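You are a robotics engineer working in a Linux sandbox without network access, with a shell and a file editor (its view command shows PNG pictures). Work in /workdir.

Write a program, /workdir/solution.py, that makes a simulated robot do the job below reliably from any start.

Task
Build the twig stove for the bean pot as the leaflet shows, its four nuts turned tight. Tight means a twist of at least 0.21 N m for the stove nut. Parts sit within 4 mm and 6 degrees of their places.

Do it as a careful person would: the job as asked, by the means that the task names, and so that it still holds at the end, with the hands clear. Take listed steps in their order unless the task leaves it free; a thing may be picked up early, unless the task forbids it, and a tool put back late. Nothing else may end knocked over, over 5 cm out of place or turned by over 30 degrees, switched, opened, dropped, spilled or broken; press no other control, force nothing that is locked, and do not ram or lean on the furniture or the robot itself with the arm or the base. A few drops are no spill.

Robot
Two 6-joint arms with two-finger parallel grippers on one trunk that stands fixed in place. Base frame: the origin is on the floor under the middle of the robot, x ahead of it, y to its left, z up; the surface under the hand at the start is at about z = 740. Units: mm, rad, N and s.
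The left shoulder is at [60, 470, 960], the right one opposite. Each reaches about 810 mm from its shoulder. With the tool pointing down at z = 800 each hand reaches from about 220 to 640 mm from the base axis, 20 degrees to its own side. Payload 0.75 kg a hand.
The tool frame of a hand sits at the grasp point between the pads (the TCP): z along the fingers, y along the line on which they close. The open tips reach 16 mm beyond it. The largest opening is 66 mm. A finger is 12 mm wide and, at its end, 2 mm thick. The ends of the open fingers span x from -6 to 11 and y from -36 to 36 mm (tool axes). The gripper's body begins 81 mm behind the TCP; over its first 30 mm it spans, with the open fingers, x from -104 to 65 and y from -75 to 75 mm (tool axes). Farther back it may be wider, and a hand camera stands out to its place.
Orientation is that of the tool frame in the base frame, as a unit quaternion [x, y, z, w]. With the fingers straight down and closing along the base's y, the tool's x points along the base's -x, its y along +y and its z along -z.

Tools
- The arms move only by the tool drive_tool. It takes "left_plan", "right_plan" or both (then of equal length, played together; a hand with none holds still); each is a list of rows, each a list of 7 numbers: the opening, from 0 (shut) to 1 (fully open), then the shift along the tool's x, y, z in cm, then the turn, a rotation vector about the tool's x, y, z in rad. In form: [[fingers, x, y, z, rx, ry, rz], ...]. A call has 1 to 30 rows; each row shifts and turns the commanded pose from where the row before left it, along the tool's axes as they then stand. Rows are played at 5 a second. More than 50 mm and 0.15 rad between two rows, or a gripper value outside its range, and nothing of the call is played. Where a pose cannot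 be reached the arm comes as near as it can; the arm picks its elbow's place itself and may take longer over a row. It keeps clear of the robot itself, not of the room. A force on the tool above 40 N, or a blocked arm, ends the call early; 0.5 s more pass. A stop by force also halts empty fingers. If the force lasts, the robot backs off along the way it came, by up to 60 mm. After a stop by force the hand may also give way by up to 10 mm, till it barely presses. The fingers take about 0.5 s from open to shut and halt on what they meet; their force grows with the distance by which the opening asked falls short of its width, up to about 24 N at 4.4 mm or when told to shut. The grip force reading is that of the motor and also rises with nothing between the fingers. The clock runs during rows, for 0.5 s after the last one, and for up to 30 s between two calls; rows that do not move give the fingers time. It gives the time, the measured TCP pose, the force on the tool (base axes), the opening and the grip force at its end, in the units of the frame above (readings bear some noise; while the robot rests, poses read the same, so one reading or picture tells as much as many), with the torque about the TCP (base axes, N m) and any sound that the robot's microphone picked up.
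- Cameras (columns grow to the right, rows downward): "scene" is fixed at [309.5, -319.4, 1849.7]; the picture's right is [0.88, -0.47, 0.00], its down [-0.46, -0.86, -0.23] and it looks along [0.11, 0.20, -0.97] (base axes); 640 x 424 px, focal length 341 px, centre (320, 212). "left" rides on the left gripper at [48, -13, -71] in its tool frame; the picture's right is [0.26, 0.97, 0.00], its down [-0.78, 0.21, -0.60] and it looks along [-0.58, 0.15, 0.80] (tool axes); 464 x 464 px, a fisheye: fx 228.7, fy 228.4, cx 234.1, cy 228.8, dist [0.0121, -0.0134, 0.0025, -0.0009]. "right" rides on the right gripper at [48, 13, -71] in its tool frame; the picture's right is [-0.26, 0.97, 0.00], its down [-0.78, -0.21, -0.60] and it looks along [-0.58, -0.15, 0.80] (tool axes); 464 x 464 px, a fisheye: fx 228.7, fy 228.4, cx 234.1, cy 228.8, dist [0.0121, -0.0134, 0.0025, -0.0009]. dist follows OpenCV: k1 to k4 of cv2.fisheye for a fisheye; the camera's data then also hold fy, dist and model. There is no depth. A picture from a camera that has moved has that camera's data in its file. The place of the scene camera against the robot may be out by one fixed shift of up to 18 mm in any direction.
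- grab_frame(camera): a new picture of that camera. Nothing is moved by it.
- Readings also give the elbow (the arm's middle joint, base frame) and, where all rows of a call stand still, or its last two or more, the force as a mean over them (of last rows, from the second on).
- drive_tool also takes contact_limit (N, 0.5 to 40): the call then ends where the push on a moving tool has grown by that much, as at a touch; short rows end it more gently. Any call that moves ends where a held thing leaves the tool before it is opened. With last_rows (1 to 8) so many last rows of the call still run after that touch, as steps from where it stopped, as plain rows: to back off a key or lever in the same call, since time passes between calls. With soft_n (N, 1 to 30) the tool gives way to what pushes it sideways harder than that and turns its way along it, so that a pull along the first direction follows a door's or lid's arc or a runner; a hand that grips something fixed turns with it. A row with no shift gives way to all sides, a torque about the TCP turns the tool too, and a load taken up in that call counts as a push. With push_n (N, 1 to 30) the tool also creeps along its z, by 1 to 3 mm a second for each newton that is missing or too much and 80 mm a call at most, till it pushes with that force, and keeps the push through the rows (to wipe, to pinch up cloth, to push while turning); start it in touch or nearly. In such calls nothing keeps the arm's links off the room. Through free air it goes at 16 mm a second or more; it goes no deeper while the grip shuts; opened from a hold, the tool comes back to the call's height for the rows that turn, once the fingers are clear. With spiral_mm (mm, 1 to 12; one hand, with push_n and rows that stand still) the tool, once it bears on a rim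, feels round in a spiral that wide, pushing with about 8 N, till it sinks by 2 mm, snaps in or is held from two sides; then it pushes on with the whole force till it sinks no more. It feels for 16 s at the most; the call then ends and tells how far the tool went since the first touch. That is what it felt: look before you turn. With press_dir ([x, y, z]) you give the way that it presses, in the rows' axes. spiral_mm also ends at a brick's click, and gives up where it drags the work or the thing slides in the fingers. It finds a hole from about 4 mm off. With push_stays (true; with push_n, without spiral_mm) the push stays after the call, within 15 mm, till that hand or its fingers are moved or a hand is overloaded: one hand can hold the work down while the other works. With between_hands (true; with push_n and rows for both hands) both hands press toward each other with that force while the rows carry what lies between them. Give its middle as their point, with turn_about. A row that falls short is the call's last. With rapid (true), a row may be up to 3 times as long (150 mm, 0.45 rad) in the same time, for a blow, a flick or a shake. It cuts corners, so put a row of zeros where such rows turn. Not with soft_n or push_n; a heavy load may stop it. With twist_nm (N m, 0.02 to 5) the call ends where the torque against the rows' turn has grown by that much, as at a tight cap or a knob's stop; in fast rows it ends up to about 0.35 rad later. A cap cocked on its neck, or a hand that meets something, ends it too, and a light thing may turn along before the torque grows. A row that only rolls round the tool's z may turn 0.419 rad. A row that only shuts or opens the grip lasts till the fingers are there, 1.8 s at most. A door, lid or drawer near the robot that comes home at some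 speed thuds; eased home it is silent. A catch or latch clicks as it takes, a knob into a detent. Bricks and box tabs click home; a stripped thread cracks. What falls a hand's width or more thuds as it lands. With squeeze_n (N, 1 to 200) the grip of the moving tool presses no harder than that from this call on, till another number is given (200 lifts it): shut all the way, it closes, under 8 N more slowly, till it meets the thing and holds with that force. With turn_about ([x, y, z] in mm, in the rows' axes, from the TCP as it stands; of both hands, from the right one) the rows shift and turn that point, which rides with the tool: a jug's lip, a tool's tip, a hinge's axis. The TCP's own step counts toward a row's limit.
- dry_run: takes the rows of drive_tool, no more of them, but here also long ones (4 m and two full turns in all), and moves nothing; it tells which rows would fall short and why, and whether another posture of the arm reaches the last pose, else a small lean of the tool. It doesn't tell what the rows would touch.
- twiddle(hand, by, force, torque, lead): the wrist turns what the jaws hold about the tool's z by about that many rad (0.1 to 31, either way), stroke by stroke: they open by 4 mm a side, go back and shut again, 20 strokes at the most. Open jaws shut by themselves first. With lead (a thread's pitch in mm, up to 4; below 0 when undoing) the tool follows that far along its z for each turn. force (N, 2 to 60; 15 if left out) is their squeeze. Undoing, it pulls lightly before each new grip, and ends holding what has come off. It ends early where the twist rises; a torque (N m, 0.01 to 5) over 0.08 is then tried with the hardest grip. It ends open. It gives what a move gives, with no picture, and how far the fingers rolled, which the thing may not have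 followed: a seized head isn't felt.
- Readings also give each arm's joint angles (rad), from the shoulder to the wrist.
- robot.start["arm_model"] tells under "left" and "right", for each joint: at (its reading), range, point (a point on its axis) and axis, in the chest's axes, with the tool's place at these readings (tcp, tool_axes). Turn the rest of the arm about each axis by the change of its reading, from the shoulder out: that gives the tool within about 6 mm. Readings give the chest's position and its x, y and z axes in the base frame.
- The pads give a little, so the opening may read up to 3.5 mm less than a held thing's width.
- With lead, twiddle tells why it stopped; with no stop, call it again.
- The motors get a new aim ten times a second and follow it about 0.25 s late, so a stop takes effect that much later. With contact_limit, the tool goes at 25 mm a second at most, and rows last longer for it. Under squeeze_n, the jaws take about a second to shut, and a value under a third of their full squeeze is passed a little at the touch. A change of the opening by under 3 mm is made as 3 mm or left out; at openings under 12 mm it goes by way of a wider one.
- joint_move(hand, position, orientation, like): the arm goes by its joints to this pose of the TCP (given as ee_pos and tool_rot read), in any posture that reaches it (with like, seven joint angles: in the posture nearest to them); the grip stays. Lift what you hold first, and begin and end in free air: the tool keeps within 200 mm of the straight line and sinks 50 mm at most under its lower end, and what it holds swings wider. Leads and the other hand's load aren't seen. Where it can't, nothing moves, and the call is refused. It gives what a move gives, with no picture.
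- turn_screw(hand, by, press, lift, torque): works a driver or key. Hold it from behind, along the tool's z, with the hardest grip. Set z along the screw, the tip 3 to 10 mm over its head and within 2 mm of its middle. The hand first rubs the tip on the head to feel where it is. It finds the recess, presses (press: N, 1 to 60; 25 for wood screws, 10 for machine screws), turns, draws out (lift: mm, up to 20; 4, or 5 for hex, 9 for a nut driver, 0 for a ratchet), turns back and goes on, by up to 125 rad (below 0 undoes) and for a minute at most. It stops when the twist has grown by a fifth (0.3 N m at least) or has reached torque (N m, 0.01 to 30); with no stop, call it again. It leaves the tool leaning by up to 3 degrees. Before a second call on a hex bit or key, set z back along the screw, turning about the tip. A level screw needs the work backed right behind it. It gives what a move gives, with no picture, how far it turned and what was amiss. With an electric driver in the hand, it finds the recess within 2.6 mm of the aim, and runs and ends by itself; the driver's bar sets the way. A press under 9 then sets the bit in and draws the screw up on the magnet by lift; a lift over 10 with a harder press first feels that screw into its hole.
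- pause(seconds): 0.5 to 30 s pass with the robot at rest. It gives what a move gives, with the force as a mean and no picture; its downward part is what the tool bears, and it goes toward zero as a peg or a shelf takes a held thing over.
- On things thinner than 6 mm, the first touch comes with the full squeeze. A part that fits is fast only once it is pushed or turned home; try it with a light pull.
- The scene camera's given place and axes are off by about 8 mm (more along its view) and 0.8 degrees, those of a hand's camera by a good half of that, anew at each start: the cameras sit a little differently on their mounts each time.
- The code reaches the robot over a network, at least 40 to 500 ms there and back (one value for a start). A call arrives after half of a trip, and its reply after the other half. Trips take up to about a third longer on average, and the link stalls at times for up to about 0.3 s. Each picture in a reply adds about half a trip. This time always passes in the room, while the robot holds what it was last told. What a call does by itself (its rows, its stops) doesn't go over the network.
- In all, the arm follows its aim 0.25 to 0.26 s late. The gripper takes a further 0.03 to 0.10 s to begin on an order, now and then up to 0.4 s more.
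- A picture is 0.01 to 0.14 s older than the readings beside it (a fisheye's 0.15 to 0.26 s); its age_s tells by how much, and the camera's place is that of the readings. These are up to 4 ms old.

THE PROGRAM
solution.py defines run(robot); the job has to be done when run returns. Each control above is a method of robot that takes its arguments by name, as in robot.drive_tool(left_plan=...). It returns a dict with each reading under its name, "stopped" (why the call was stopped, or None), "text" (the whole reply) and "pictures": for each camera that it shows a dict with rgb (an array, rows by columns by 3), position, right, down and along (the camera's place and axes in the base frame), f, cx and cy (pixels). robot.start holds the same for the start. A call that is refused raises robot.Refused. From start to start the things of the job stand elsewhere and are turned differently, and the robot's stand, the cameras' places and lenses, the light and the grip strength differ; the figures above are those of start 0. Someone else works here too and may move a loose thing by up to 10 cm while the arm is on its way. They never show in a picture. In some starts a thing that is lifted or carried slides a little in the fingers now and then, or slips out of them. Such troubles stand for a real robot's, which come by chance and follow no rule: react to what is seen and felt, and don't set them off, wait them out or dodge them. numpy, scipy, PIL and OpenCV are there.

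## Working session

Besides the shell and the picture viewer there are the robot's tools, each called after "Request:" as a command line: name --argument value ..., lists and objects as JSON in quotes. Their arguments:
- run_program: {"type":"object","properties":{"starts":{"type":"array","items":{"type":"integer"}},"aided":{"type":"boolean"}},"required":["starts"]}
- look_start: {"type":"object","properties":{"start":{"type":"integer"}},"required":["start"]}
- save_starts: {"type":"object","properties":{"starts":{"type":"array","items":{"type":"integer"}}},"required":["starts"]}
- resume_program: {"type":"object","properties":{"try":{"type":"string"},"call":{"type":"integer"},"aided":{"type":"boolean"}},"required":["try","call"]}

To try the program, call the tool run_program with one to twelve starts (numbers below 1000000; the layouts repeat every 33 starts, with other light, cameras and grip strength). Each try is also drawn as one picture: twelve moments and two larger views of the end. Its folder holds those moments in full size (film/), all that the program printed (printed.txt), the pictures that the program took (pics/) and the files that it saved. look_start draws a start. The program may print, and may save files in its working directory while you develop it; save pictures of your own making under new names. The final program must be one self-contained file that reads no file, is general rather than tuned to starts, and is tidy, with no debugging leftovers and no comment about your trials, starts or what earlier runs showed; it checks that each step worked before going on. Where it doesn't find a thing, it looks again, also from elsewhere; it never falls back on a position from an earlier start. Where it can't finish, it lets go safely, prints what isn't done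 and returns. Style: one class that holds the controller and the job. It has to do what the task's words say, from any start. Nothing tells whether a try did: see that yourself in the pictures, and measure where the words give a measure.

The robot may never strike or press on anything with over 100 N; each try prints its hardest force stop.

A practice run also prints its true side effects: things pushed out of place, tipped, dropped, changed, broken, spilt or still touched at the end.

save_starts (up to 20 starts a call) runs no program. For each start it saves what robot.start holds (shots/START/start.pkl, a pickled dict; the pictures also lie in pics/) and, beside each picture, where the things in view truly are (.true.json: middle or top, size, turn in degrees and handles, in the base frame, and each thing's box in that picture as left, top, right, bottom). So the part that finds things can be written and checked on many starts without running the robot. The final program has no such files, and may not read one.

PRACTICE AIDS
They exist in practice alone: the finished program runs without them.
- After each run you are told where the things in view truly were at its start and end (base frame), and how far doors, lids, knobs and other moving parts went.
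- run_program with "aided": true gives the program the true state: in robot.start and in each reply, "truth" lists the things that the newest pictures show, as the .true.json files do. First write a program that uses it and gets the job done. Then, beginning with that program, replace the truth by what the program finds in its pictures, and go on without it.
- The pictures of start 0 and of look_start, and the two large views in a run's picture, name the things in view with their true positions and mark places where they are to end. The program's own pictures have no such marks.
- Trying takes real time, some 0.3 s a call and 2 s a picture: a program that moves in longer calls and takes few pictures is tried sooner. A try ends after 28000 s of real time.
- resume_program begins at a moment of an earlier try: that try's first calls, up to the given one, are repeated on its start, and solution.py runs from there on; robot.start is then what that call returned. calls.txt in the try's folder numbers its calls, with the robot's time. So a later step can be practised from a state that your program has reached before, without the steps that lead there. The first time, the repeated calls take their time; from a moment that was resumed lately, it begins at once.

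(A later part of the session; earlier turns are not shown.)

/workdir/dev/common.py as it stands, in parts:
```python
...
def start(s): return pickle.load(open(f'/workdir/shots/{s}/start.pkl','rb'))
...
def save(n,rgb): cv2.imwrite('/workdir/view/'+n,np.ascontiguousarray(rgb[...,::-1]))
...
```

Request:
run_program --starts '[200,201,202,203,204,205,206,207,208,209]' --aided false

```text
start 200: the program ran to its end; ended at 3140 s after 1440 calls; force stops 11, the hardest at 98 N; side effects: none; picture: runs/068_start200/film.png
truly, at the start (base frame, mm): stove base middle [519.0, -8.0, 821.0], turned -90.0 degrees; ash pan middle [577.0, 157.0, 763.0], turned -90.0 degrees; fire grate middle [452.0, 157.0, 766.0], turned -90.0 degrees; fire brick middle [562.0, -138.0, 795.0], turned 0.0 degrees; fire brick middle [562.0, -186.0, 795.0], turned 0.0 degrees; fire brick middle [562.0, -234.0, 795.0], turned 0.0 degrees; stove wall middle [557.0, -401.0, 801.0], turned 0.0 degrees; stove wall middle [557.0, -361.0, 801.0], turned 0.0 degrees; stove wall middle [557.0, -321.0, 801.0], turned 0.0 degrees; stove front middle [557.0, -281.0, 801.0], turned 0.0 degrees; stove top middle [542.0, 320.0, 771.0], turned -90.0 degrees; pot rest middle [360.0, -48.0, 774.0], turned 103.0 degrees; pot rest middle [314.0, -29.0, 762.0], turned 118.0 degrees; pot rest middle [596.0, -466.0, 749.0], turned 0.0 degrees; pot rest middle [364.0, -344.0, 774.0], turned 6.0 degrees; twig bar middle [326.0, -386.0, 764.0], turned -170.0 degrees
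truly, at the end (base frame, mm): stove base middle [421.0, -12.0, 821.0], turned -80.0 degrees; ash pan middle [444.0, -9.0, 783.0], turned -80.0 degrees; fire grate middle [444.0, -8.0, 801.0], turned 100.0 degrees; fire brick middle [503.0, 1.0, 815.0], turned 100.0 degrees; fire brick middle [455.0, -67.0, 815.0], turned 10.0 degrees; fire brick middle [435.0, 50.0, 815.0], turned -170.0 degrees; stove wall middle [458.0, -82.0, 821.0], turned -170.0 degrees; stove wall middle [432.0, 65.0, 821.0], turned 10.0 degrees; stove wall middle [518.0, 5.0, 821.0], turned 100.0 degrees; stove front middle [371.0, -21.0, 821.0], turned 100.0 degrees; stove top middle [443.0, -9.0, 881.0], turned -65.0 degrees; pot rest middle [397.0, -242.0, 777.0], turned 90.0 degrees; pot rest middle [398.0, -192.0, 777.0], turned -62.0 degrees; pot rest middle [596.0, -466.0, 749.0], turned 0.0 degrees; pot rest middle [364.0, -343.0, 774.0], turned 6.0 degrees; twig bar middle [328.0, -400.0, 758.0], turned 177.0 degrees
n row 5 (left hand): the arm was blocked; the commanded pose is now the measured one
Setback: the stove wall has slid in the fingers
Setback: the stove wall has slid in the fingers
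Setback: the stove wall has slid in the fingers
Setback: the stove wall has slid in the fingers
Setback: stopped in row 12 (left hand): the held thing left the tool; the commanded pose is now the measured one
Setback: stopped in row 3 (left hand): the force on the tool passed its limit at 98 N (the readings are from after the stop); the commanded pose is now the measured one
Setback: the stove is not where it was
Setback: stopped in row 13 (right hand): the force on the tool passed its limit at 42 N (the readings are from after the stop); the commanded pose is now the measured one
Setback: stopped in row 13 (right hand): the force on the tool passed its limit at 40 N (the readings are from after the stop); the commanded pose is now the measured one
Setback: stopped in row 14 (right hand): the force on the tool passed its limit at 40 N (the readings are from after the stop); the commanded pose is now the measured one
Setback: the nut does not get tight
Setback: the nut does not get tight
Setback: stopped in row 13 (right hand): the force on the tool passed its limit at 43 N (the readings are from after the stop); the commanded pose is now the measured one
Setback: stopped in row 13 (right hand): the force on the tool passed its limit at 43 N (the readings are from after the stop); the commanded pose is now the measured one
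Setback: stopped in row 13 (right hand): the force on the tool passed its limit at 42 N (the readings are from after the stop); the commanded pose is now the measured one
Setback: stopped in row 14 (right hand): the force on the tool passed its limit at 40 N (the readings are from after the stop); the commanded pose is now the measured one
Setback: the nut does not get tight
Setback: stopped in row 14 (right hand): the force on the tool passed its limit at 40 N (the readings are from after the stop); the commanded pose is now the measured one
Setback: stopped in row 14 (right hand): the force on the tool passed its limit at 41 N (the readings are from after the stop); the commanded pose is now the measured one
Setback: stopped in row 15 (right hand): the force on the tool passed its limit at 42 N (the readings are from after the stop); the commanded pose is now the measured one
Not fitted: stove nut, stove nut, pot rest, pot rest, pot rest, pot rest, twig bar.

start 201: the program ran to its end; ended at 1582 s after 856 calls; force stops 0; side effects: none; picture: runs/068_start201/film.png
truly, at the start (base frame, mm): stove base middle [419.0, -58.0, 821.0], turned -90.0 degrees; ash pan middle [477.0, 107.0, 763.0], turned -90.0 degrees; fire grate middle [352.0, 107.0, 766.0], turned -90.0 degrees; fire brick middle [462.0, -188.0, 795.0], turned 0.0 degrees; fire brick middle [462.0, -236.0, 795.0], turned 0.0 degrees; fire brick middle [462.0, -284.0, 795.0], turned 0.0 degrees; stove wall middle [457.0, -451.0, 801.0], turned 0.0 degrees; stove wall middle [457.0, -411.0, 801.0], turned 0.0 degrees; stove wall middle [457.0, -371.0, 801.0], turned 0.0 degrees; stove front middle [457.0, -331.0, 801.0], turned 0.0 degrees; stove top middle [442.0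, 270.0, 771.0], turned -90.0 degrees; pot rest middle [355.0, -171.0, 774.0], turned 176.0 degrees; pot rest middle [338.0, -506.0, 749.0], turned -170.0 degrees; pot rest middle [215.0, -172.0, 762.0], turned 117.0 degrees; pot rest middle [215.0, -409.0, 762.0], turned 107.0 degrees; twig bar middle [360.0, -240.0, 770.0], turned -109.0 degrees
truly, at the end (base frame, mm): stove base middle [418.0, -57.0, 821.0], turned -90.0 degrees; ash pan middle [440.0, -56.0, 783.0], turned 1.0 degrees; fire grate middle [439.0, -56.0, 801.0], turned -89.0 degrees; fire brick middle [501.0, -57.0, 815.0], turned 90.0 degrees; fire brick middle [442.0, 3.0, 815.0], turned 1.0 degrees; fire brick middle [441.0, -117.0, 815.0], turned -180.0 degrees; stove wall middle [443.0, -132.0, 821.0], turned 180.0 degrees; stove wall middle [516.0, -57.0, 821.0], turned -90.0 degrees; stove wall middle [441.0, 18.0, 821.0], turned -180.0 degrees; stove front middle [367.0, -57.0, 821.0], turned -90.0 degrees; stove top middle [442.0, -58.0, 881.0], turned 0.0 degrees; pot rest middle [443.0, 4.0, 884.0], turned 157.0 degrees; pot rest middle [381.0, -58.0, 884.0], turned -5.0 degrees; pot rest middle [441.0, -118.0, 884.0], turned 13.0 degrees; pot rest middle [503.0, -58.0, 884.0], turned -92.0 degrees; twig bar middle [329.0, -57.0, 790.0], turned 90.0 degrees
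The stove is built.

start 202: the program ran to its end; ended at 1821 s after 958 calls; force stops 0; side effects: none; picture: runs/068_start202/film.png
truly, at the start (base frame, mm): stove base middle [419.0, -108.0, 821.0], turned -90.0 degrees; ash pan middle [477.0, 57.0, 763.0], turned -90.0 degrees; fire grate middle [352.0, 57.0, 766.0], turned -90.0 degrees; fire brick middle [462.0, -238.0, 795.0], turned 0.0 degrees; fire brick middle [462.0, -286.0, 795.0], turned 0.0 degrees; fire brick middle [462.0, -334.0, 795.0], turned 0.0 degrees; stove wall middle [457.0, -501.0, 801.0], turned 0.0 degrees; stove wall middle [457.0, -461.0, 801.0], turned 0.0 degrees; stove wall middle [457.0, -421.0, 801.0], turned 0.0 degrees; stove front middle [457.0, -381.0, 801.0], turned 0.0 degrees; stove top middle [442.0, 220.0, 771.0], turned -90.0 degrees; pot rest middle [329.0, -506.0, 774.0], turned 131.0 degrees; pot rest middle [387.0, -296.0, 774.0], turned 177.0 degrees; pot rest middle [347.0, -366.0, 774.0], turned -167.0 degrees; pot rest middle [208.0, -193.0, 762.0], turned -162.0 degrees; twig bar middle [253.0, -233.0, 770.0], turned -63.0 degrees
truly, at the end (base frame, mm): stove base middle [349.0, -95.0, 821.0], turned -88.0 degrees; ash pan middle [374.0, -94.0, 783.0], turned -88.0 degrees; fire grate middle [373.0, -95.0, 801.0], turned 92.0 degrees; fire brick middle [370.0, -35.0, 815.0], turned 1.0 degrees; fire brick middle [431.0, -93.0, 815.0], turned 92.0 degrees; fire brick middle [373.0, -153.0, 815.0], turned 1.0 degrees; stove wall middle [371.0, -20.0, 821.0], turned -178.0 degrees; stove wall middle [374.0, -170.0, 821.0], turned -179.0 degrees; stove wall middle [447.0, -92.0, 821.0], turned -88.0 degrees; stove front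 middle [297.0, -96.0, 821.0], turned -88.0 degrees; stove top middle [372.0, -96.0, 881.0], turned 1.0 degrees; pot rest middle [433.0, -94.0, 884.0], turned 148.0 degrees; pot rest middle [373.0, -157.0, 884.0], turned 160.0 degrees; pot rest middle [370.0, -35.0, 884.0], turned 106.0 degrees; pot rest middle [311.0, -98.0, 884.0], turned -168.0 degrees; twig bar middle [260.0, -98.0, 790.0], turned -88.0 degrees
Setback: stopped in row 5 (right hand): the arm was blocked; the commanded pose is now the measured one
Setback: stopped in row 7 (right hand): the arm was blocked; the commanded pose is now the measured one
Setback: stopped in row 6 (right hand): the arm was blocked; the commanded pose is now the measured one
Setback: a pose was out of reach
Setback: the fire grate is not where it was
Setback: stopped in row 8 (right hand): the held thing left the tool; the commanded pose is now the measured one
Setback: stopped in row 4 (right hand): the held thing left the tool; the commanded pose is now the measured one
The stove is built.

start 203: the program ran to its end; ended at 1882 s after 884 calls; force stops 0; side effects: none; picture: runs/068_start203/film.png
truly, at the start (base frame, mm): stove base middle [464.0, -58.0, 821.0], turned -92.0 degrees; ash pan middle [531.0, 93.0, 763.0], turned 79.0 degrees; fire grate middle [403.0, 110.0, 766.0], turned -92.0 degrees; fire brick middle [502.0, -189.0, 795.0], turned -2.0 degrees; fire brick middle [501.0, -237.0, 795.0], turned -2.0 degrees; fire brick middle [499.0, -285.0, 795.0], turned -2.0 degrees; stove wall middle [488.0, -452.0, 801.0], turned -2.0 degrees; stove wall middle [489.0, -412.0, 801.0], turned -2.0 degrees; stove wall middle [491.0, -372.0, 801.0], turned -2.0 degrees; stove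 front middle [492.0, -332.0, 801.0], turned -2.0 degrees; stove top middle [499.0, 269.0, 771.0], turned -92.0 degrees; pot rest middle [282.0, -423.0, 774.0], turned 138.0 degrees; pot rest middle [266.0, -112.0, 774.0], turned 75.0 degrees; pot rest middle [356.0, -408.0, 774.0], turned 98.0 degrees; pot rest middle [589.0, -311.0, 762.0], turned -111.0 degrees; twig bar middle [404.0, -238.0, 770.0], turned 102.0 degrees
truly, at the end (base frame, mm): stove base middle [420.0, -50.0, 821.0], turned -90.0 degrees; ash pan middle [442.0, -50.0, 783.0], turned 90.0 degrees; fire grate middle [443.0, -51.0, 801.0], turned -90.0 degrees; fire brick middle [501.0, -50.0, 815.0], turned 90.0 degrees; fire brick middle [444.0, -109.0, 815.0], turned 0.0 degrees; stove wall middle [443.0, 25.0, 821.0], turned -180.0 degrees; stove wall middle [443.0, -125.0, 821.0], turned 180.0 degrees; stove front middle [369.0, -51.0, 821.0], turned -90.0 degrees; stove top middle [442.0, -50.0, 881.0], turned -89.0 degrees; pot rest middle [503.0, -50.0, 884.0], turned 35.0 degrees; pot rest middle [442.0, 10.0, 884.0], turned 72.0 degrees; pot rest middle [443.0, -112.0, 884.0], turned 131.0 degrees; pot rest middle [381.0, -51.0, 884.0], turned -57.0 degrees; twig bar middle [330.0, -51.0, 790.0], turned -90.0 degrees; stove nut middle [518.0, -125.0, 882.0], turned 70.0 degrees; stove nut middle [518.0, 25.0, 882.0], turned -117.0 degrees
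Setback: stopped in row 7 (right hand): the arm was blocked; the commanded pose is now the measured one
Setback: stopped in row 7 (right hand): the arm was blocked; the commanded pose is now the measured one
Setback: stopped in row 5 (left hand): the arm was blocked; the commanded pose is now the measured one
The stove is built.

start 204: the program ran to its end; ended at 1775 s after 865 calls; force stops 0; side effects: none; picture: runs/068_start204/film.png
truly, at the start (base frame, mm): stove base middle [419.0, -108.0, 821.0], turned -90.0 degrees; ash pan middle [477.0, 57.0, 763.0], turned -90.0 degrees; fire grate middle [352.0, 57.0, 766.0], turned -90.0 degrees; fire brick middle [462.0, -238.0, 795.0], turned 0.0 degrees; fire brick middle [462.0, -286.0, 795.0], turned 0.0 degrees; fire brick middle [462.0, -334.0, 795.0], turned 0.0 degrees; stove wall middle [457.0, -501.0, 801.0], turned 0.0 degrees; stove wall middle [457.0, -461.0, 801.0], turned 0.0 degrees; stove wall middle [457.0, -421.0, 801.0], turned 0.0 degrees; stove front middle [457.0, -381.0, 801.0], turned 0.0 degrees; stove top middle [442.0, 220.0, 771.0], turned -90.0 degrees; pot rest middle [554.0, -431.0, 762.0], turned -107.0 degrees; pot rest middle [328.0, -413.0, 774.0], turned 90.0 degrees; pot rest middle [267.0, -376.0, 774.0], turned 169.0 degrees; pot rest middle [209.0, -325.0, 762.0], turned -47.0 degrees; twig bar middle [347.0, -548.0, 758.0], turned -9.0 degrees
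truly, at the end (base frame, mm): stove base middle [352.0, -98.0, 821.0], turned -89.0 degrees; ash pan middle [376.0, -98.0, 783.0], turned -89.0 degrees; fire grate middle [375.0, -97.0, 801.0], turned -89.0 degrees; fire brick middle [377.0, -157.0, 815.0], turned -178.0 degrees; fire brick middle [435.0, -97.0, 815.0], turned -88.0 degrees; stove wall middle [376.0, -173.0, 821.0], turned -179.0 degrees; stove wall middle [451.0, -96.0, 821.0], turned -89.0 degrees; stove front middle [301.0, -100.0, 821.0], turned -89.0 degrees; stove top middle [377.0, -99.0, 881.0], turned -179.0 degrees; pot rest middle [431.0, -99.0, 884.0], turned 166.0 degrees; pot rest middle [315.0, -101.0, 884.0], turned 54.0 degrees; pot rest middle [377.0, -160.0, 884.0], turned -29.0 degrees; pot rest middle [375.0, -38.0, 884.0], turned -141.0 degrees; twig bar middle [263.0, -100.0, 790.0], turned 91.0 degrees; stove nut middle [452.0, -171.0, 882.0], turned 41.0 degrees; stove nut middle [450.0, -21.0, 882.0], turned -113.0 degrees
Setback: stopped in row 5 (right hand): the arm was blocked; the commanded pose is now the measured one
Setback: stopped in row 7 (right hand): the arm was blocked; the commanded pose is now the measured one
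Setback: stopped in row 7 (right hand): the arm was blocked; the commanded pose is now the measured one
The stove is built.

start 205: the program ran to its end; ended at 1760 s after 929 calls; force stops 0; side effects: none; picture: runs/068_start205/film.png
truly, at the start (base frame, mm): stove base middle [519.0, -8.0, 821.0], turned -90.0 degrees; ash pan middle [577.0, 157.0, 763.0], turned -90.0 degrees; fire grate middle [452.0, 157.0, 766.0], turned -90.0 degrees; fire brick middle [562.0, -138.0, 795.0], turned 0.0 degrees; fire brick middle [562.0, -186.0, 795.0], turned 0.0 degrees; fire brick middle [562.0, -234.0, 795.0], turned 0.0 degrees; stove wall middle [557.0, -401.0, 801.0], turned 0.0 degrees; stove wall middle [557.0, -361.0, 801.0], turned 0.0 degrees; stove wall middle [557.0, -321.0, 801.0], turned 0.0 degrees; stove front middle [557.0, -281.0, 801.0], turned 0.0 degrees; stove top middle [542.0, 320.0, 771.0], turned -90.0 degrees; pot rest middle [336.0, -160.0, 774.0], turned 116.0 degrees; pot rest middle [447.0, -271.0, 774.0], turned 48.0 degrees; pot rest middle [635.0, -140.0, 774.0], turned -170.0 degrees; pot rest middle [347.0, -265.0, 774.0], turned -32.0 degrees; twig bar middle [420.0, -463.0, 758.0], turned 4.0 degrees
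truly, at the end (base frame, mm): stove base middle [431.0, 12.0, 821.0], turned -89.0 degrees; ash pan middle [455.0, 12.0, 783.0], turned -89.0 degrees; fire grate middle [455.0, 13.0, 801.0], turned 91.0 degrees; fire brick middle [513.0, 13.0, 815.0], turned 91.0 degrees; fire brick middle [457.0, -46.0, 815.0], turned 2.0 degrees; fire brick middle [454.0, 72.0, 815.0], turned 1.0 degrees; stove wall middle [457.0, -62.0, 821.0], turned -179.0 degrees; stove wall middle [530.0, 14.0, 821.0], turned 91.0 degrees; stove front middle [379.0, 10.0, 821.0], turned 91.0 degrees; stove top middle [456.0, 11.0, 881.0], turned -179.0 degrees; pot rest middle [395.0, 9.0, 884.0], turned 49.0 degrees; pot rest middle [517.0, 13.0, 884.0], turned -41.0 degrees; pot rest middle [454.0, 71.0, 884.0], turned -148.0 degrees; pot rest middle [458.0, -50.0, 884.0], turned -48.0 degrees; twig bar middle [342.0, 10.0, 790.0], turned 92.0 degrees; stove nut middle [528.0, 89.0, 882.0], turned 50.0 degrees
The stove is built.

start 206: the program ran to its end; ended at 2155 s after 1022 calls; force stops 0; side effects: none; picture: runs/068_start206/film.png
truly, at the start (base frame, mm): stove base middle [418.0, -12.0, 821.0], turned -89.0 degrees; ash pan middle [239.0, 3.0, 763.0], turned 2.0 degrees; fire grate middle [350.0, 152.0, 766.0], turned -89.0 degrees; fire brick middle [463.0, -142.0, 795.0], turned 1.0 degrees; fire brick middle [463.0, -190.0, 795.0], turned 1.0 degrees; fire brick middle [464.0, -238.0, 795.0], turned 1.0 degrees; stove wall middle [460.0, -405.0, 801.0], turned 1.0 degrees; stove wall middle [460.0, -365.0, 801.0], turned 1.0 degrees; stove wall middle [460.0, -325.0, 801.0], turned 1.0 degrees; stove front middle [459.0, -285.0, 801.0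], turned 1.0 degrees; stove top middle [438.0, 316.0, 771.0], turned -89.0 degrees; pot rest middle [379.0, -226.0, 774.0], turned 45.0 degrees; pot rest middle [216.0, -245.0, 762.0], turned -121.0 degrees; pot rest middle [260.0, -253.0, 774.0], turned -113.0 degrees; pot rest middle [210.0, -151.0, 762.0], turned -55.0 degrees; twig bar middle [221.0, -327.0, 764.0], turned 134.0 degrees
truly, at the end (base frame, mm): stove base middle [418.0, -12.0, 821.0], turned -89.0 degrees; ash pan middle [442.0, -12.0, 783.0], turned 91.0 degrees; fire grate middle [443.0, -14.0, 801.0], turned -89.0 degrees; fire brick middle [441.0, 47.0, 815.0], turned 1.0 degrees; fire brick middle [501.0, -12.0, 815.0], turned 91.0 degrees; fire brick middle [441.0, -71.0, 815.0], turned 1.0 degrees; stove wall middle [442.0, -86.0, 821.0], turned -179.0 degrees; stove front middle [367.0, -13.0, 821.0], turned -89.0 degrees; stove top middle [442.0, -13.0, 881.0], turned 1.0 degrees; pot rest middle [503.0, -12.0, 884.0], turned 120.0 degrees; pot rest middle [381.0, -15.0, 884.0], turned 42.0 degrees; pot rest middle [444.0, -74.0, 884.0], turned 87.0 degrees; pot rest middle [442.0, 49.0, 884.0], turned -178.0 degrees; twig bar middle [328.0, -13.0, 790.0], turned 92.0 degrees; stove nut middle [515.0, 65.0, 882.0], turned -111.0 degrees; stove nut middle [367.0, -87.0, 882.0], turned -37.0 degrees
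Setback: the stove front has slid in the fingers
Setback: the stove nut is not where it was put
Setback: the twig bar is not where it was
Setback: no hand can take the twig bar to its place
Setback: a pose was out of reach
Setback: a pose was out of reach
Setback: a pose was out of reach
Setback: a pose was out of reach
Setback: a pose was out of reach
Setback: a pose was out of reach
The stove is built.

start 207: the program ran to its end; ended at 3811 s after 1679 calls; force stops 0; side effects: none; picture: runs/068_start207/film.png
truly, at the start (base frame, mm): stove base middle [519.0, -108.0, 821.0], turned -90.0 degrees; ash pan middle [564.0, 39.0, 763.0], turned -4.0 degrees; fire grate middle [452.0, 57.0, 766.0], turned -90.0 degrees; fire brick middle [562.0, -238.0, 795.0], turned 0.0 degrees; fire brick middle [562.0, -286.0, 795.0], turned 0.0 degrees; fire brick middle [562.0, -334.0, 795.0], turned 0.0 degrees; stove wall middle [557.0, -501.0, 801.0], turned 0.0 degrees; stove wall middle [557.0, -461.0, 801.0], turned 0.0 degrees; stove wall middle [557.0, -421.0, 801.0], turned 0.0 degrees; stove front middle [557.0, -381.0, 801.0], turned 0.0 degrees; stove top middle [542.0, 220.0, 771.0], turned -90.0 degrees; pot rest middle [465.0, -271.0, 774.0], turned 17.0 degrees; pot rest middle [326.0, -343.0, 774.0], turned 45.0 degrees; pot rest middle [447.0, -418.0, 774.0], turned -20.0 degrees; pot rest middle [323.0, -452.0, 774.0], turned 15.0 degrees; twig bar middle [360.0, -321.0, 770.0], turned 91.0 degrees
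truly, at the end (base frame, mm): stove base middle [449.0, -7.0, 821.0], turned -122.0 degrees; ash pan middle [470.0, -20.0, 783.0], turned 58.0 degrees; fire grate middle [469.0, -19.0, 801.0], turned 58.0 degrees; fire brick middle [499.0, 32.0, 815.0], turned -32.0 degrees; fire brick middle [519.0, -51.0, 815.0], turned 58.0 degrees; fire brick middle [438.0, -70.0, 815.0], turned 149.0 degrees; stove wall middle [430.0, -83.0, 821.0], turned 148.0 degrees; stove wall middle [532.0, -59.0, 821.0], turned 58.0 degrees; stove front middle [405.0, 20.0, 821.0], turned 58.0 degrees; stove top middle [468.0, -20.0, 881.0], turned -121.0 degrees; pot rest middle [416.0, 11.0, 884.0], turned -21.0 degrees; pot rest middle [436.0, -72.0, 884.0], turned -93.0 degrees; pot rest middle [499.0, 33.0, 884.0], turned 141.0 degrees; pot rest middle [521.0, -51.0, 884.0], turned -73.0 degrees; twig bar middle [372.0, 41.0, 790.0], turned -122.0 degrees; stove nut middle [572.0, 5.0, 882.0], turned -114.0 degrees
Setback: stopped in row 4 (right hand): the arm was blocked; the commanded pose is now the measured one
Setback: stopped in row 6 (left hand): the held thing left the tool; the commanded pose is now the measured one
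Setback: stopped in row 5 (left hand): the held thing left the tool; the commanded pose is now the measured one
Setback: the fire brick is not where it was
Setback: the stove wall has slid in the fingers
Setback: the stove wall has slid in the fingers
Setback: the fingers did not get the nut on its stud
Setback: the nut does not get tight
Setback: stopped in row 6 (right hand): the held thing left the tool; the commanded pose is now the measured one
The stove is built.

start 208: the program ran to its end; ended at 1664 s after 887 calls; force stops 0; side effects: none; picture: runs/068_start208/film.png
truly, at the start (base frame, mm): stove base middle [400.0, -96.0, 821.0], turned 92.0 degrees; ash pan middle [477.0, 57.0, 763.0], turned -90.0 degrees; fire grate middle [352.0, 57.0, 766.0], turned -90.0 degrees; fire brick middle [462.0, -238.0, 795.0], turned 0.0 degrees; fire brick middle [462.0, -286.0, 795.0], turned 0.0 degrees; fire brick middle [462.0, -334.0, 795.0], turned 0.0 degrees; stove wall middle [457.0, -501.0, 801.0], turned 0.0 degrees; stove wall middle [457.0, -461.0, 801.0], turned 0.0 degrees; stove wall middle [457.0, -421.0, 801.0], turned 0.0 degrees; stove front middle [457.0, -381.0, 801.0], turned 0.0 degrees; stove top middle [442.0, 220.0, 771.0], turned -90.0 degrees; pot rest middle [328.0, -479.0, 774.0], turned 89.0 degrees; pot rest middle [389.0, -227.0, 774.0], turned 63.0 degrees; pot rest middle [259.0, -88.0, 774.0], turned -7.0 degrees; pot rest middle [395.0, -529.0, 774.0], turned -67.0 degrees; twig bar middle [259.0, -461.0, 770.0], turned 28.0 degrees
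truly, at the end (base frame, mm): stove base middle [359.0, -93.0, 821.0], turned 91.0 degrees; ash pan middle [336.0, -93.0, 783.0], turned -89.0 degrees; fire grate middle [335.0, -93.0, 801.0], turned -89.0 degrees; fire brick middle [277.0, -95.0, 815.0], turned -89.0 degrees; stove wall middle [261.0, -95.0, 821.0], turned 91.0 degrees; stove wall middle [337.0, -168.0, 821.0], turned -179.0 degrees; stove front middle [411.0, -92.0, 821.0], turned 91.0 degrees; stove top middle [337.0, -95.0, 881.0], turned 1.0 degrees; pot rest middle [338.0, -156.0, 884.0], turned 179.0 degrees; pot rest middle [335.0, -34.0, 884.0], turned 10.0 degrees; pot rest middle [398.0, -94.0, 884.0], turned 102.0 degrees; pot rest middle [277.0, -95.0, 884.0], turned -59.0 degrees; twig bar middle [448.0, -91.0, 790.0], turned 91.0 degrees; stove nut middle [259.0, -20.0, 882.0], turned 96.0 degrees; stove nut middle [262.0, -170.0, 882.0], turned -32.0 degrees; stove nut middle [412.0, -167.0, 882.0], turned 82.0 degrees
Setback: stopped in row 5 (right hand): the arm was blocked; the commanded pose is now the measured one
Setback: the fire grate is not where it was
The stove is built.

start 209: the program ran to its end; ended at 2010 s after 946 calls; force stops 0; side effects: none; picture: runs/068_start209/film.png
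truly, at the start (base frame, mm): stove base middle [418.0, 6.0, 821.0], turned -91.0 degrees; ash pan middle [478.0, 170.0, 763.0], turned -91.0 degrees; fire grate middle [359.0, 163.0, 766.0], turned 88.0 degrees; fire brick middle [460.0, -125.0, 795.0], turned -1.0 degrees; fire brick middle [460.0, -173.0, 795.0], turned -1.0 degrees; fire brick middle [460.0, -221.0, 795.0], turned -1.0 degrees; stove wall middle [453.0, -388.0, 801.0], turned -1.0 degrees; stove wall middle [453.0, -348.0, 801.0], turned -1.0 degrees; stove wall middle [454.0, -308.0, 801.0], turned -1.0 degrees; stove front middle [454.0, -268.0, 801.0], turned -1.0 degrees; stove top middle [445.0, 333.0, 771.0], turned -91.0 degrees; pot rest middle [232.0, 11.0, 774.0], turned 125.0 degrees; pot rest middle [245.0, -451.0, 762.0], turned 6.0 degrees; pot rest middle [263.0, -65.0, 774.0], turned 174.0 degrees; pot rest middle [400.0, -456.0, 749.0], turned 179.0 degrees; twig bar middle [322.0, -426.0, 755.0], turned 159.0 degrees
truly, at the end (base frame, mm): stove base middle [418.0, 6.0, 821.0], turned -91.0 degrees; ash pan middle [440.0, 5.0, 783.0], turned -91.0 degrees; fire grate middle [441.0, 6.0, 801.0], turned 89.0 degrees; fire brick middle [501.0, 5.0, 815.0], turned 90.0 degrees; fire brick middle [442.0, -53.0, 815.0], turned 179.0 degrees; stove wall middle [442.0, 80.0, 821.0], turned -1.0 degrees; stove wall middle [441.0, -69.0, 821.0], turned -1.0 degrees; stove front middle [366.0, 6.0, 821.0], turned 90.0 degrees; stove top middle [442.0, 4.0, 881.0], turned 0.0 degrees; pot rest middle [443.0, 64.0, 884.0], turned -107.0 degrees; pot rest middle [381.0, 4.0, 884.0], turned -151.0 degrees; pot rest middle [442.0, -57.0, 884.0], turned 117.0 degrees; pot rest middle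 [503.0, 3.0, 884.0], turned -71.0 degrees; twig bar middle [328.0, 6.0, 790.0], turned 89.0 degrees; stove nut middle [516.0, -70.0, 882.0], turned 141.0 degrees; stove nut middle [366.0, -69.0, 882.0], turned 115.0 degrees
Setback: no hand can take the pot rest to its place
The stove is built.
```

```bash
cd /workdir/runs/068_start200; ls; ls pics | wc -l; cat printed.txt | head -20; grep -n -i "stopped\|left the tool\|98 N" calls.txt | head -30; head -5 calls.txt | cut -c1-300
```

```text
calls.txt
film
film.png
pics
printed.txt
solution.py
506
Setback: the pot rest has slid in the fingers
Setback: stopped in row 5 (left hand): the arm was blocked; the commanded pose is now the measured one
Setback: the stove wall has slid in the fingers
Setback: the stove wall has slid in the fingers
Setback: the stove wall has slid in the fingers
Setback: the stove wall has slid in the fingers
Setback: stopped in row 12 (left hand): the held thing left the tool; the commanded pose is now the measured one
Setback: stopped in row 3 (left hand): the force on the tool passed its limit at 98 N (the readings are from after the stop); the commanded pose is now the measured one
Setback: the stove is not where it was
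Setback: stopped in row 13 (right hand): the force on the tool passed its limit at 42 N (the readings are from after the stop); the commanded pose is now the measured one
Setback: stopped in row 13 (right hand): the force on the tool passed its limit at 40 N (the readings are from after the stop); the commanded pose is now the measured one
Setback: stopped in row 14 (right hand): the force on the tool passed its limit at 40 N (the readings are from after the stop); the commanded pose is now the measured one
Setback: the nut does not get tight
Setback: the nut does not get tight
Setback: stopped in row 13 (right hand): the force on the tool passed its limit at 43 N (the readings are from after the stop); the commanded pose is now the measured one
Setback: stopped in row 13 (right hand): the force on the tool passed its limit at 43 N (the readings are from after the stop); the commanded pose is now the measured one
Setback: stopped in row 13 (right hand): the force on the tool passed its limit at 42 N (the readings are from after the stop); the commanded pose is now the measured one
Setback: stopped in row 14 (right hand): the force on the tool passed its limit at 40 N (the readings are from after the stop); the commanded pose is now the measured one
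Setback: the nut does not get tight
Setback: stopped in row 14 (right hand): the force on the tool passed its limit at 40 N (the readings are from after the stop); the commanded pose is now the measured one
1 2.1 s joint_move
2 4.2 s joint_move
3 4.4 s grab_frame
4 7.5 s joint_move
5 11.5 s drive_tool
```

View /workdir/runs/068_start200/film.png

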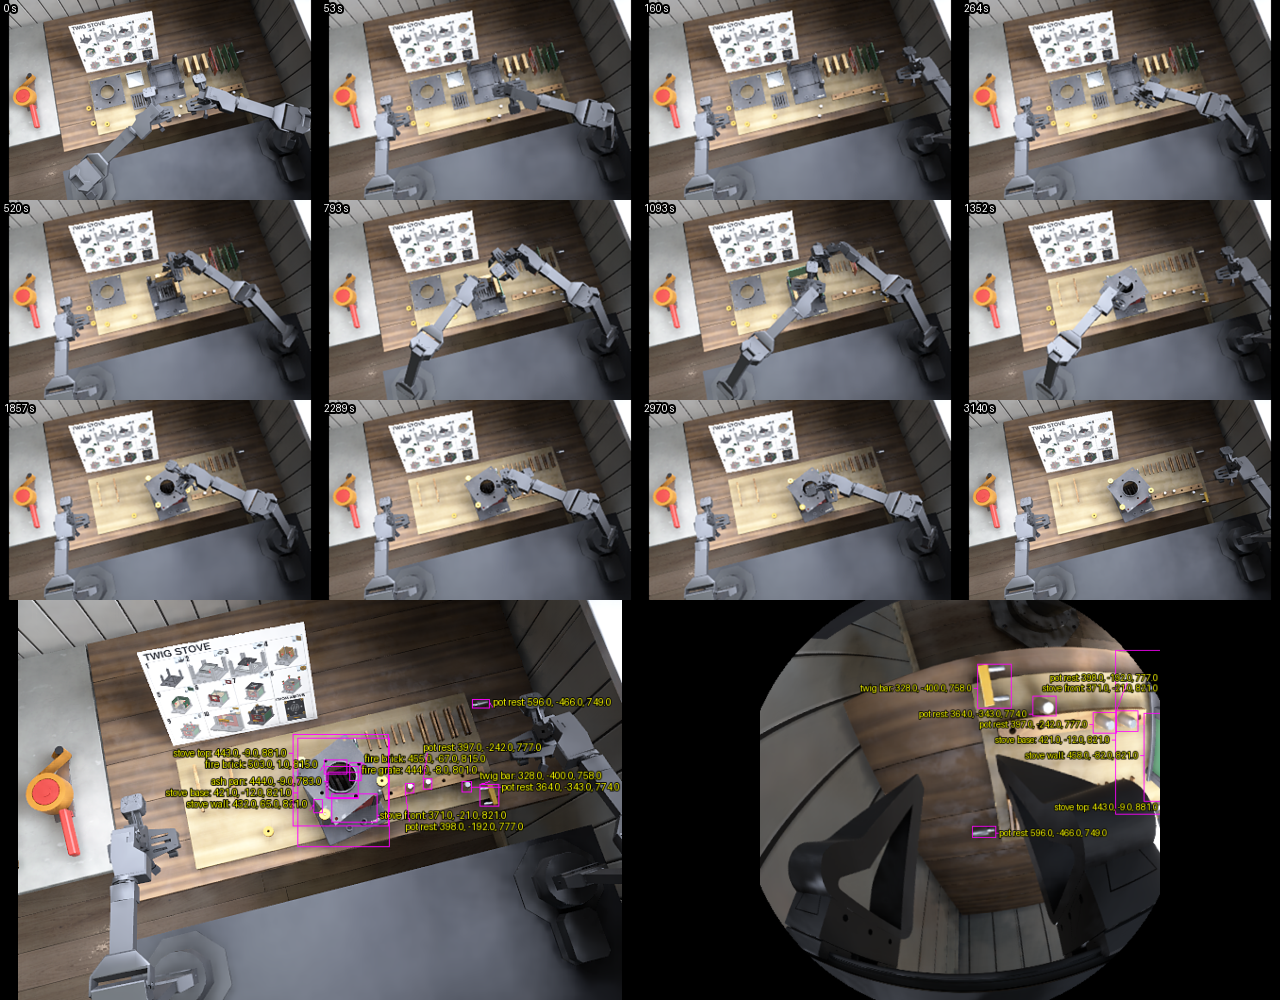

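```bash
cd /workdir/runs/068_start200; awk '$2>1270 && $2<1500' calls.txt | cut -c1-160 | awk '{printf "%s | ", $0} END {print ""}' | sed 's/drive_tool/D/g; s/grab_frame/G/g; s/joint_move/J/g; s/ s / /g'; ls pics | sed -n 1,6p; ls film; ls pics | grep png | sed -n 150,200p | tr '\n' ' '; cat pics/$(ls pics | grep json | sed -n 170p)
```

```text
702 1271.1 D | 703 1273.7 D | 704 1273.9 G | 705 1276.2 J | 706 1282.9 D | 707 1283.1 G | 708 1285.1 D | 709 1287.2 D | 710 1288.3 D | 711 1290.5 D | 712 1290.7 G | 713 1291.9 J | 714 1296.5 D | 715 1296.7 G | 716 1297.8 D | 717 1298.1 G | 718 1299.2 D | 719 1300.2 D | 720 1301.1 D | 721 1302.1 D | 722 1308.6 D | 723 1308.8 G | 724 1311.0 D | 725 1311.2 G | 726 1312.4 D | 727 1313.4 D | 728 1314.3 D | 729 1315.2 D | 730 1316.2 D | 731 1317.1 D | 732 1323.8 D | 733 1326.5 D | 734 1326.7 G | 735 1328.9 D | 736 1329.8 D | 737 1330.0 G | 738 1331.2 D | 739 1332.2 D | 740 1333.1 D | 741 1334.0 D | 742 1334.9 D | 743 1341.7 D | 744 1346.8 D | 745 1347.0 G | 746 1348.2 D | 747 1349.2 D | 748 1349.4 G | 749 1351.6 D | 750 1354.2 D | 751 1354.4 G | 752 1355.7 J | 753 1361.9 D | 754 1362.0 G | 755 1364.4 D | 756 1369.6 D | 757 1374.7 D | 758 1379.8 D | 759 1384.8 D | 760 1389.9 D | 761 1394.9 D | 762 1400.0 D | 763 1405.0 D | 764 1410.2 D | 765 1415.6 D | 766 1420.7 D | 767 1425.7 D | 768 1430.8 D | 769 1435.8 D | 770 1440.7 D | 771 1441.6 J | 772 1446.2 D | 773 1448.7 D | 774 1451.3 D | 775 1453.6 D | 776 1455.9 D | 777 1458.3 D | 778 1460.6 D | 779 1462.9 D | 780 1465.2 D | 781 1467.6 D | 782 1468.9 D | 783 1471.4 D | 784 1471.6 G | 785 1473.5 J | 786 1477.0 D | 787 1477.2 G | 788 1479.2 D | 789 1481.3 D | 790 1482.2 D | 791 1483.9 D | 792 1486.0 D | 793 1486.2 G | 794 1487.3 J | 795 1492.8 D | 796 1493.1 G | 797 1494.2 D | 798 1494.4 G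 | 799 1495.7 D | 800 1496.6 D | 801 1497.5 D | 802 1498.5 D | 803 1499.6 D | 804 1499.8 G | 
000_left.json
000_left.png
000_right.json
000_right.png
000_scene.json
000_scene.png
00_0s.png
01_53s.png
02_160s.png
03_264s.png
04_520s.png
05_793s.png
06_1093s.png
07_1352s.png
08_1857s.png
09_2289s.png
10_2970s.png
11_3140s.png
358_right.png 362_left.png 367_left.png 372_left.png 375_left.png 382_left.png 385_left.png 389_right.png 395_right.png 401_left.png 403_left.png 414_left.png 419_left.png 422_right.png 427_right.png 432_right.png 438_left.png 441_left.png 451_left.png 456_left.png 459_right.png 463_left.png 469_left.png 475_right.png 478_right.png 489_right.png 494_right.png 504_right.png 507_right.png 515_right.png 524_right.png 528_right.png 536_right.png 539_right.png 550_right.png 555_right.png 566_right.png 569_right.png 576_right.png 586_right.png 589_right.png 596_right.png 599_right.png 609_right.png 615_right.png 618_left.png 622_right.png 627_right.png 633_left.png 638_left.png 650_left.png {"position": [389.9, 39.7, 997.3], "right": [0.9748, -0.2227, -0.0137], "down": [-0.1969, -0.8871, 0.4174], "along": [-0.1051, -0.4043, -0.9086], "f": 228.7, "cx": 234.1, "cy": 228.8, "fy": 228.4, "dist": [0.0121, -0.0134, 0.0025, -0.0009], "model": "fisheye", "age_s": 0.185}
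```

```bash
cd /workdir/runs/068_start200; ls pics | grep png | awk -F_ '$1>=640 && $1<=730' | tr '\n' ' '; awk '$1>=640 && $1<=703' calls.txt | cut -c1-160 | awk '{printf "%s | ", $0} END {print ""}' | sed 's/drive_tool/D/g; s/grab_frame/G/g; s/joint_move/J/g; s/ s / /g'
cat > /tmp/mont.py <<'EOF'
import sys,glob,os
from PIL import Image, ImageDraw
d,a,b=sys.argv[1],int(sys.argv[2]),int(sys.argv[3]);S=int(sys.argv[4]) if len(sys.argv)>4 else 380
fs=sorted([f for f in glob.glob(d+'/pics/*.png') if a<=int(os.path.basename(f).split('_')[0])<=b],key=lambda f:int(os.path.basename(f).split('_')[0]))
C=4;R=(len(fs)+C-1)//C
im=Image.new('RGB',(C*S,R*S))
for i,f in enumerate(fs):
    p=Image.open(f).convert('RGB').resize((S,S));ImageDraw.Draw(p).text((3,3),os.path.basename(f),fill=(255,255,0));im.paste(p,(i%C*S,i//C*S))
im.save('/workdir/view/a.png')
EOF
python /tmp/mont.py /workdir/runs/068_start200 660 715
```

```text
650_left.png 657_left.png 660_right.png 665_right.png 670_right.png 677_left.png 680_left.png 692_left.png 696_left.png 699_right.png 703_right.png 707_left.png 712_left.png 722_left.png 725_left.png 728_left.png 640 1176.3 D | 641 1177.2 D | 642 1177.4 G | 643 1179.2 D | 644 1181.8 D | 645 1182.0 G | 646 1186.1 D | 647 1187.0 J | 648 1189.3 D | 649 1189.5 G | 650 1194.3 D | 651 1195.2 J | 652 1199.8 D | 653 1200.0 G | 654 1201.9 D | 655 1204.0 D | 656 1205.2 D | 657 1207.3 D | 658 1207.5 G | 659 1208.7 J | 660 1212.7 D | 661 1214.0 D | 662 1215.5 D | 663 1218.0 D | 664 1218.9 J | 665 1219.9 J | 666 1222.2 D | 667 1222.4 G | 668 1223.5 J | 669 1227.6 D | 670 1227.8 G | 671 1229.8 J | 672 1233.5 D | 673 1233.7 G | 674 1234.9 D | 675 1237.0 D | 676 1238.1 D | 677 1239.3 D | 678 1240.7 D | 679 1243.2 D | 680 1244.2 J | 681 1245.8 J | 682 1250.7 D | 683 1250.9 G |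 684 1253.3 D | 685 1254.2 D | 686 1255.1 D | 687 1255.3 G | 688 1257.6 D | 689 1258.6 D | 690 1259.5 D | 691 1260.4 D | 692 1261.4 D | 693 1262.3 D | 694 1263.2 D | 695 1263.4 G | 696 1265.7 D | 697 1266.6 D | 698 1267.6 D | 699 1268.5 D | 700 1269.5 D | 701 1269.7 G | 702 1271.1 D | 703 1273.7 D | 
```

View /workdir/view/a.png

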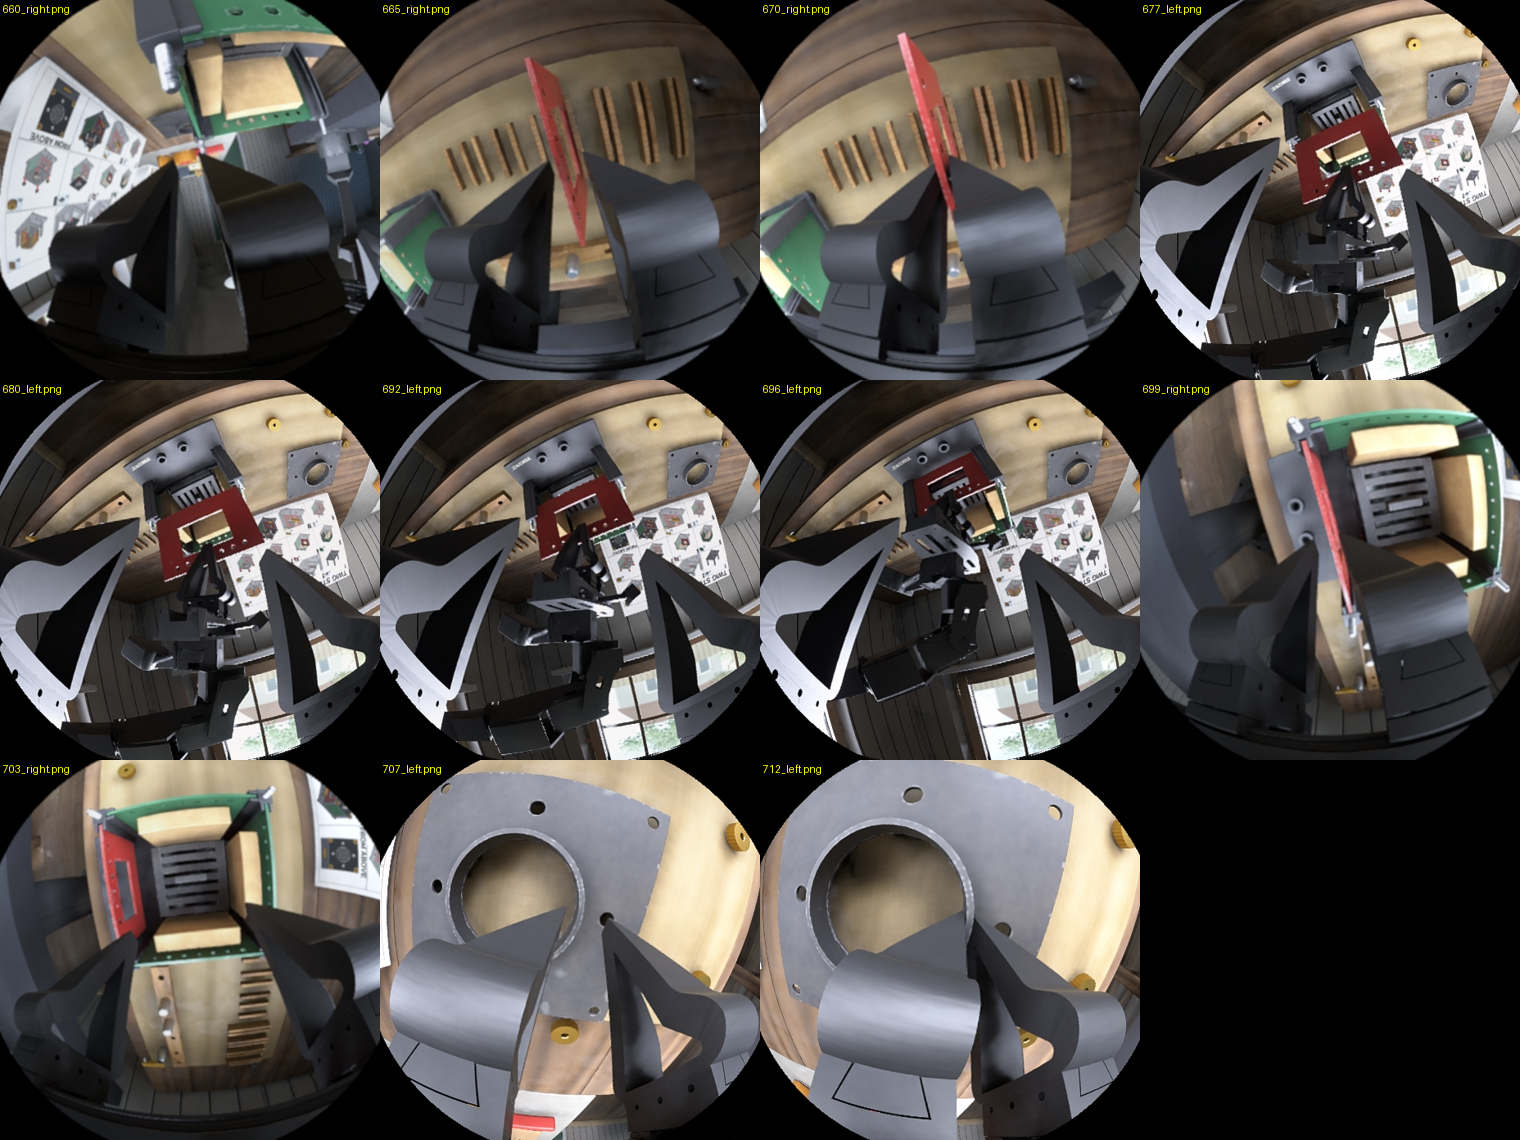

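```bash
cd /workdir/runs/068_start200; python /tmp/mont.py /workdir/runs/068_start200 713 790
```

```text
(no output)
```

View /workdir/view/a.png

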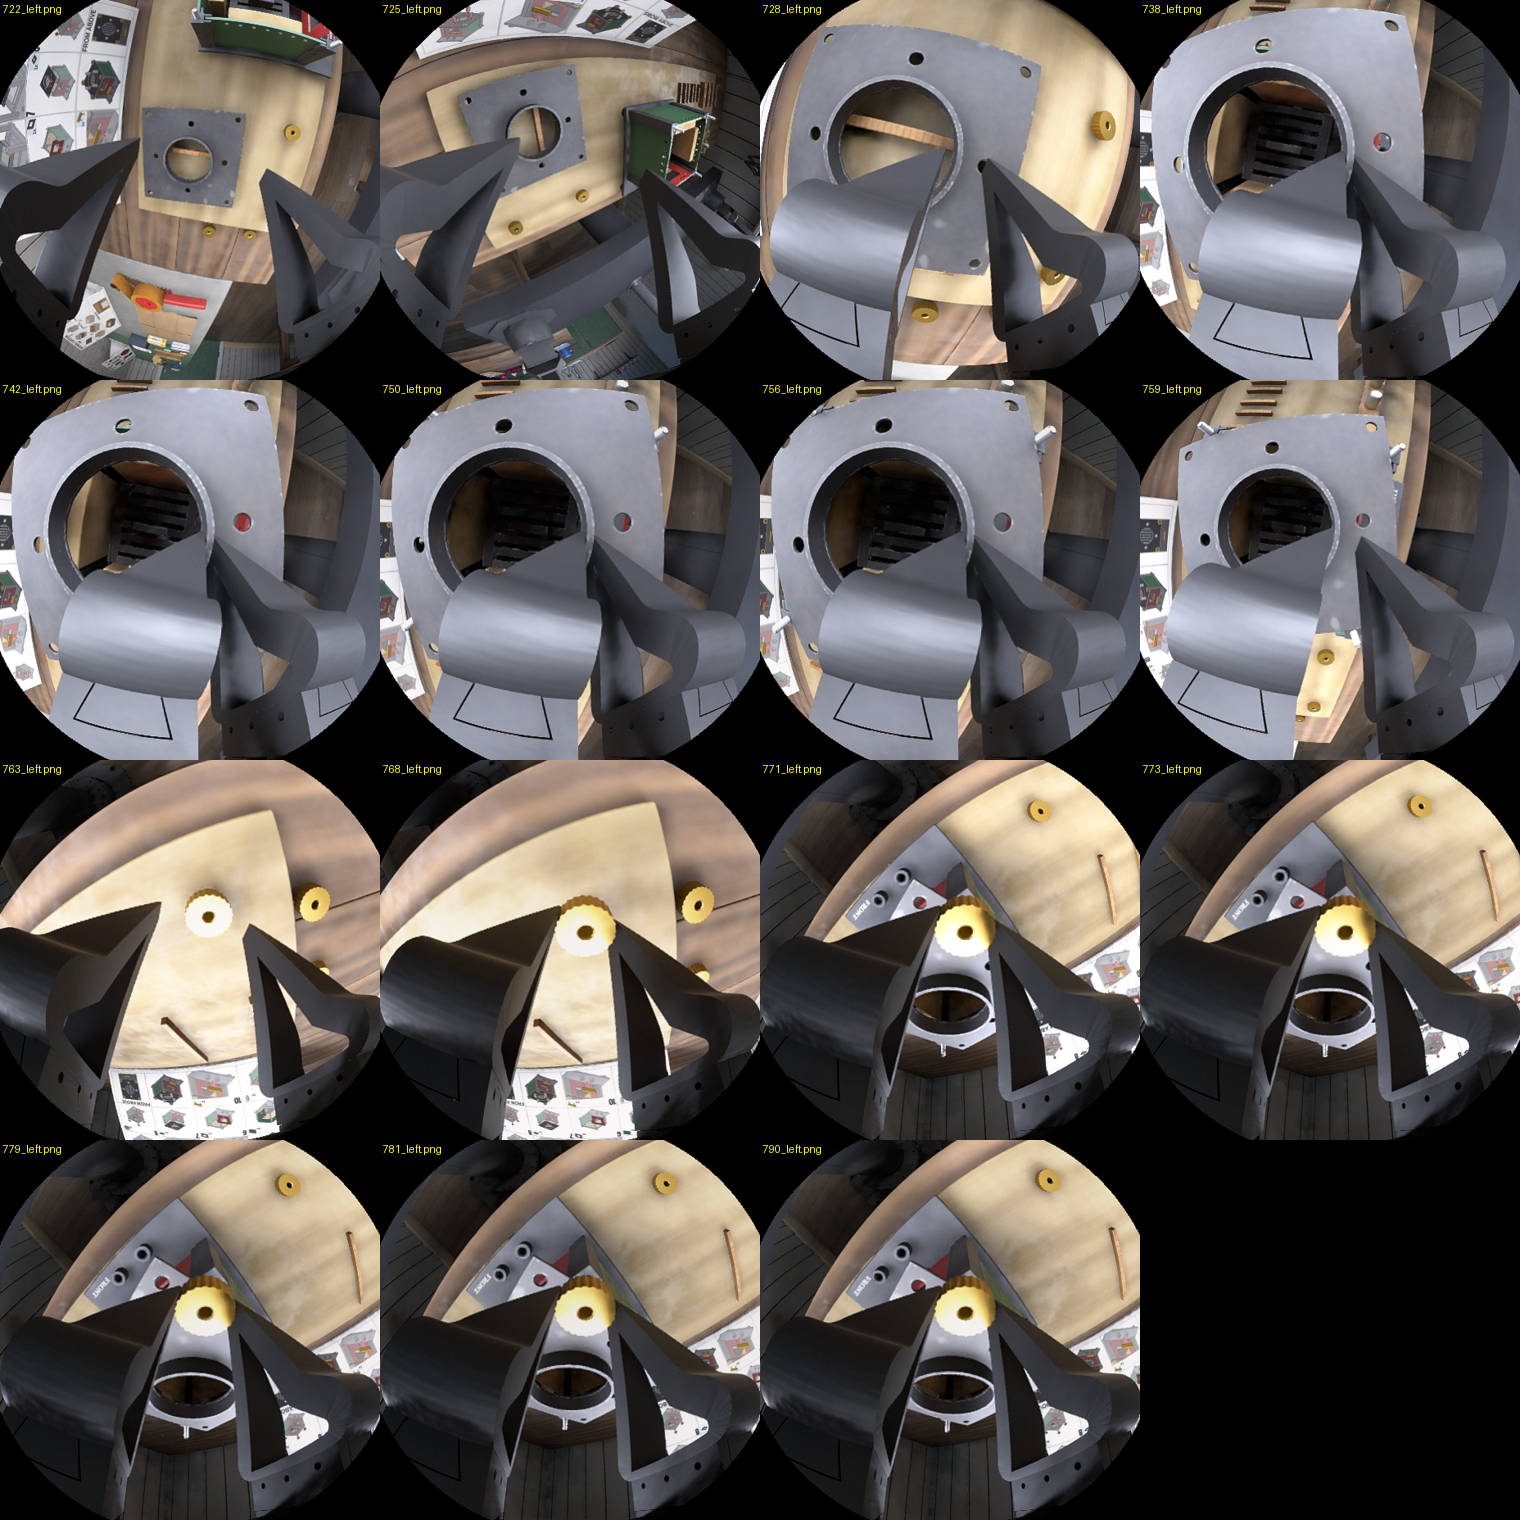

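```bash
cd /workdir; cat > solution.py <<'EOF'
from PIL import Image
def run(robot):
    print(robot.start["text"])
    for cam in ("left", "scene"):
        Image.fromarray(robot.grab_frame(camera=cam)["pictures"][cam]["rgb"]).save(f"now_{cam}.png")
EOF
sed -n 670,680p runs/068_start200/calls.txt
```

```text
670 1227.8 s grab_frame
671 1229.8 s joint_move
672 1233.5 s drive_tool
673 1233.7 s grab_frame
674 1234.9 s drive_tool
675 1237.0 s drive_tool
676 1238.1 s drive_tool
677 1239.3 s drive_tool
678 1240.7 s drive_tool
679 1243.2 s drive_tool
680 1244.2 s joint_move
```

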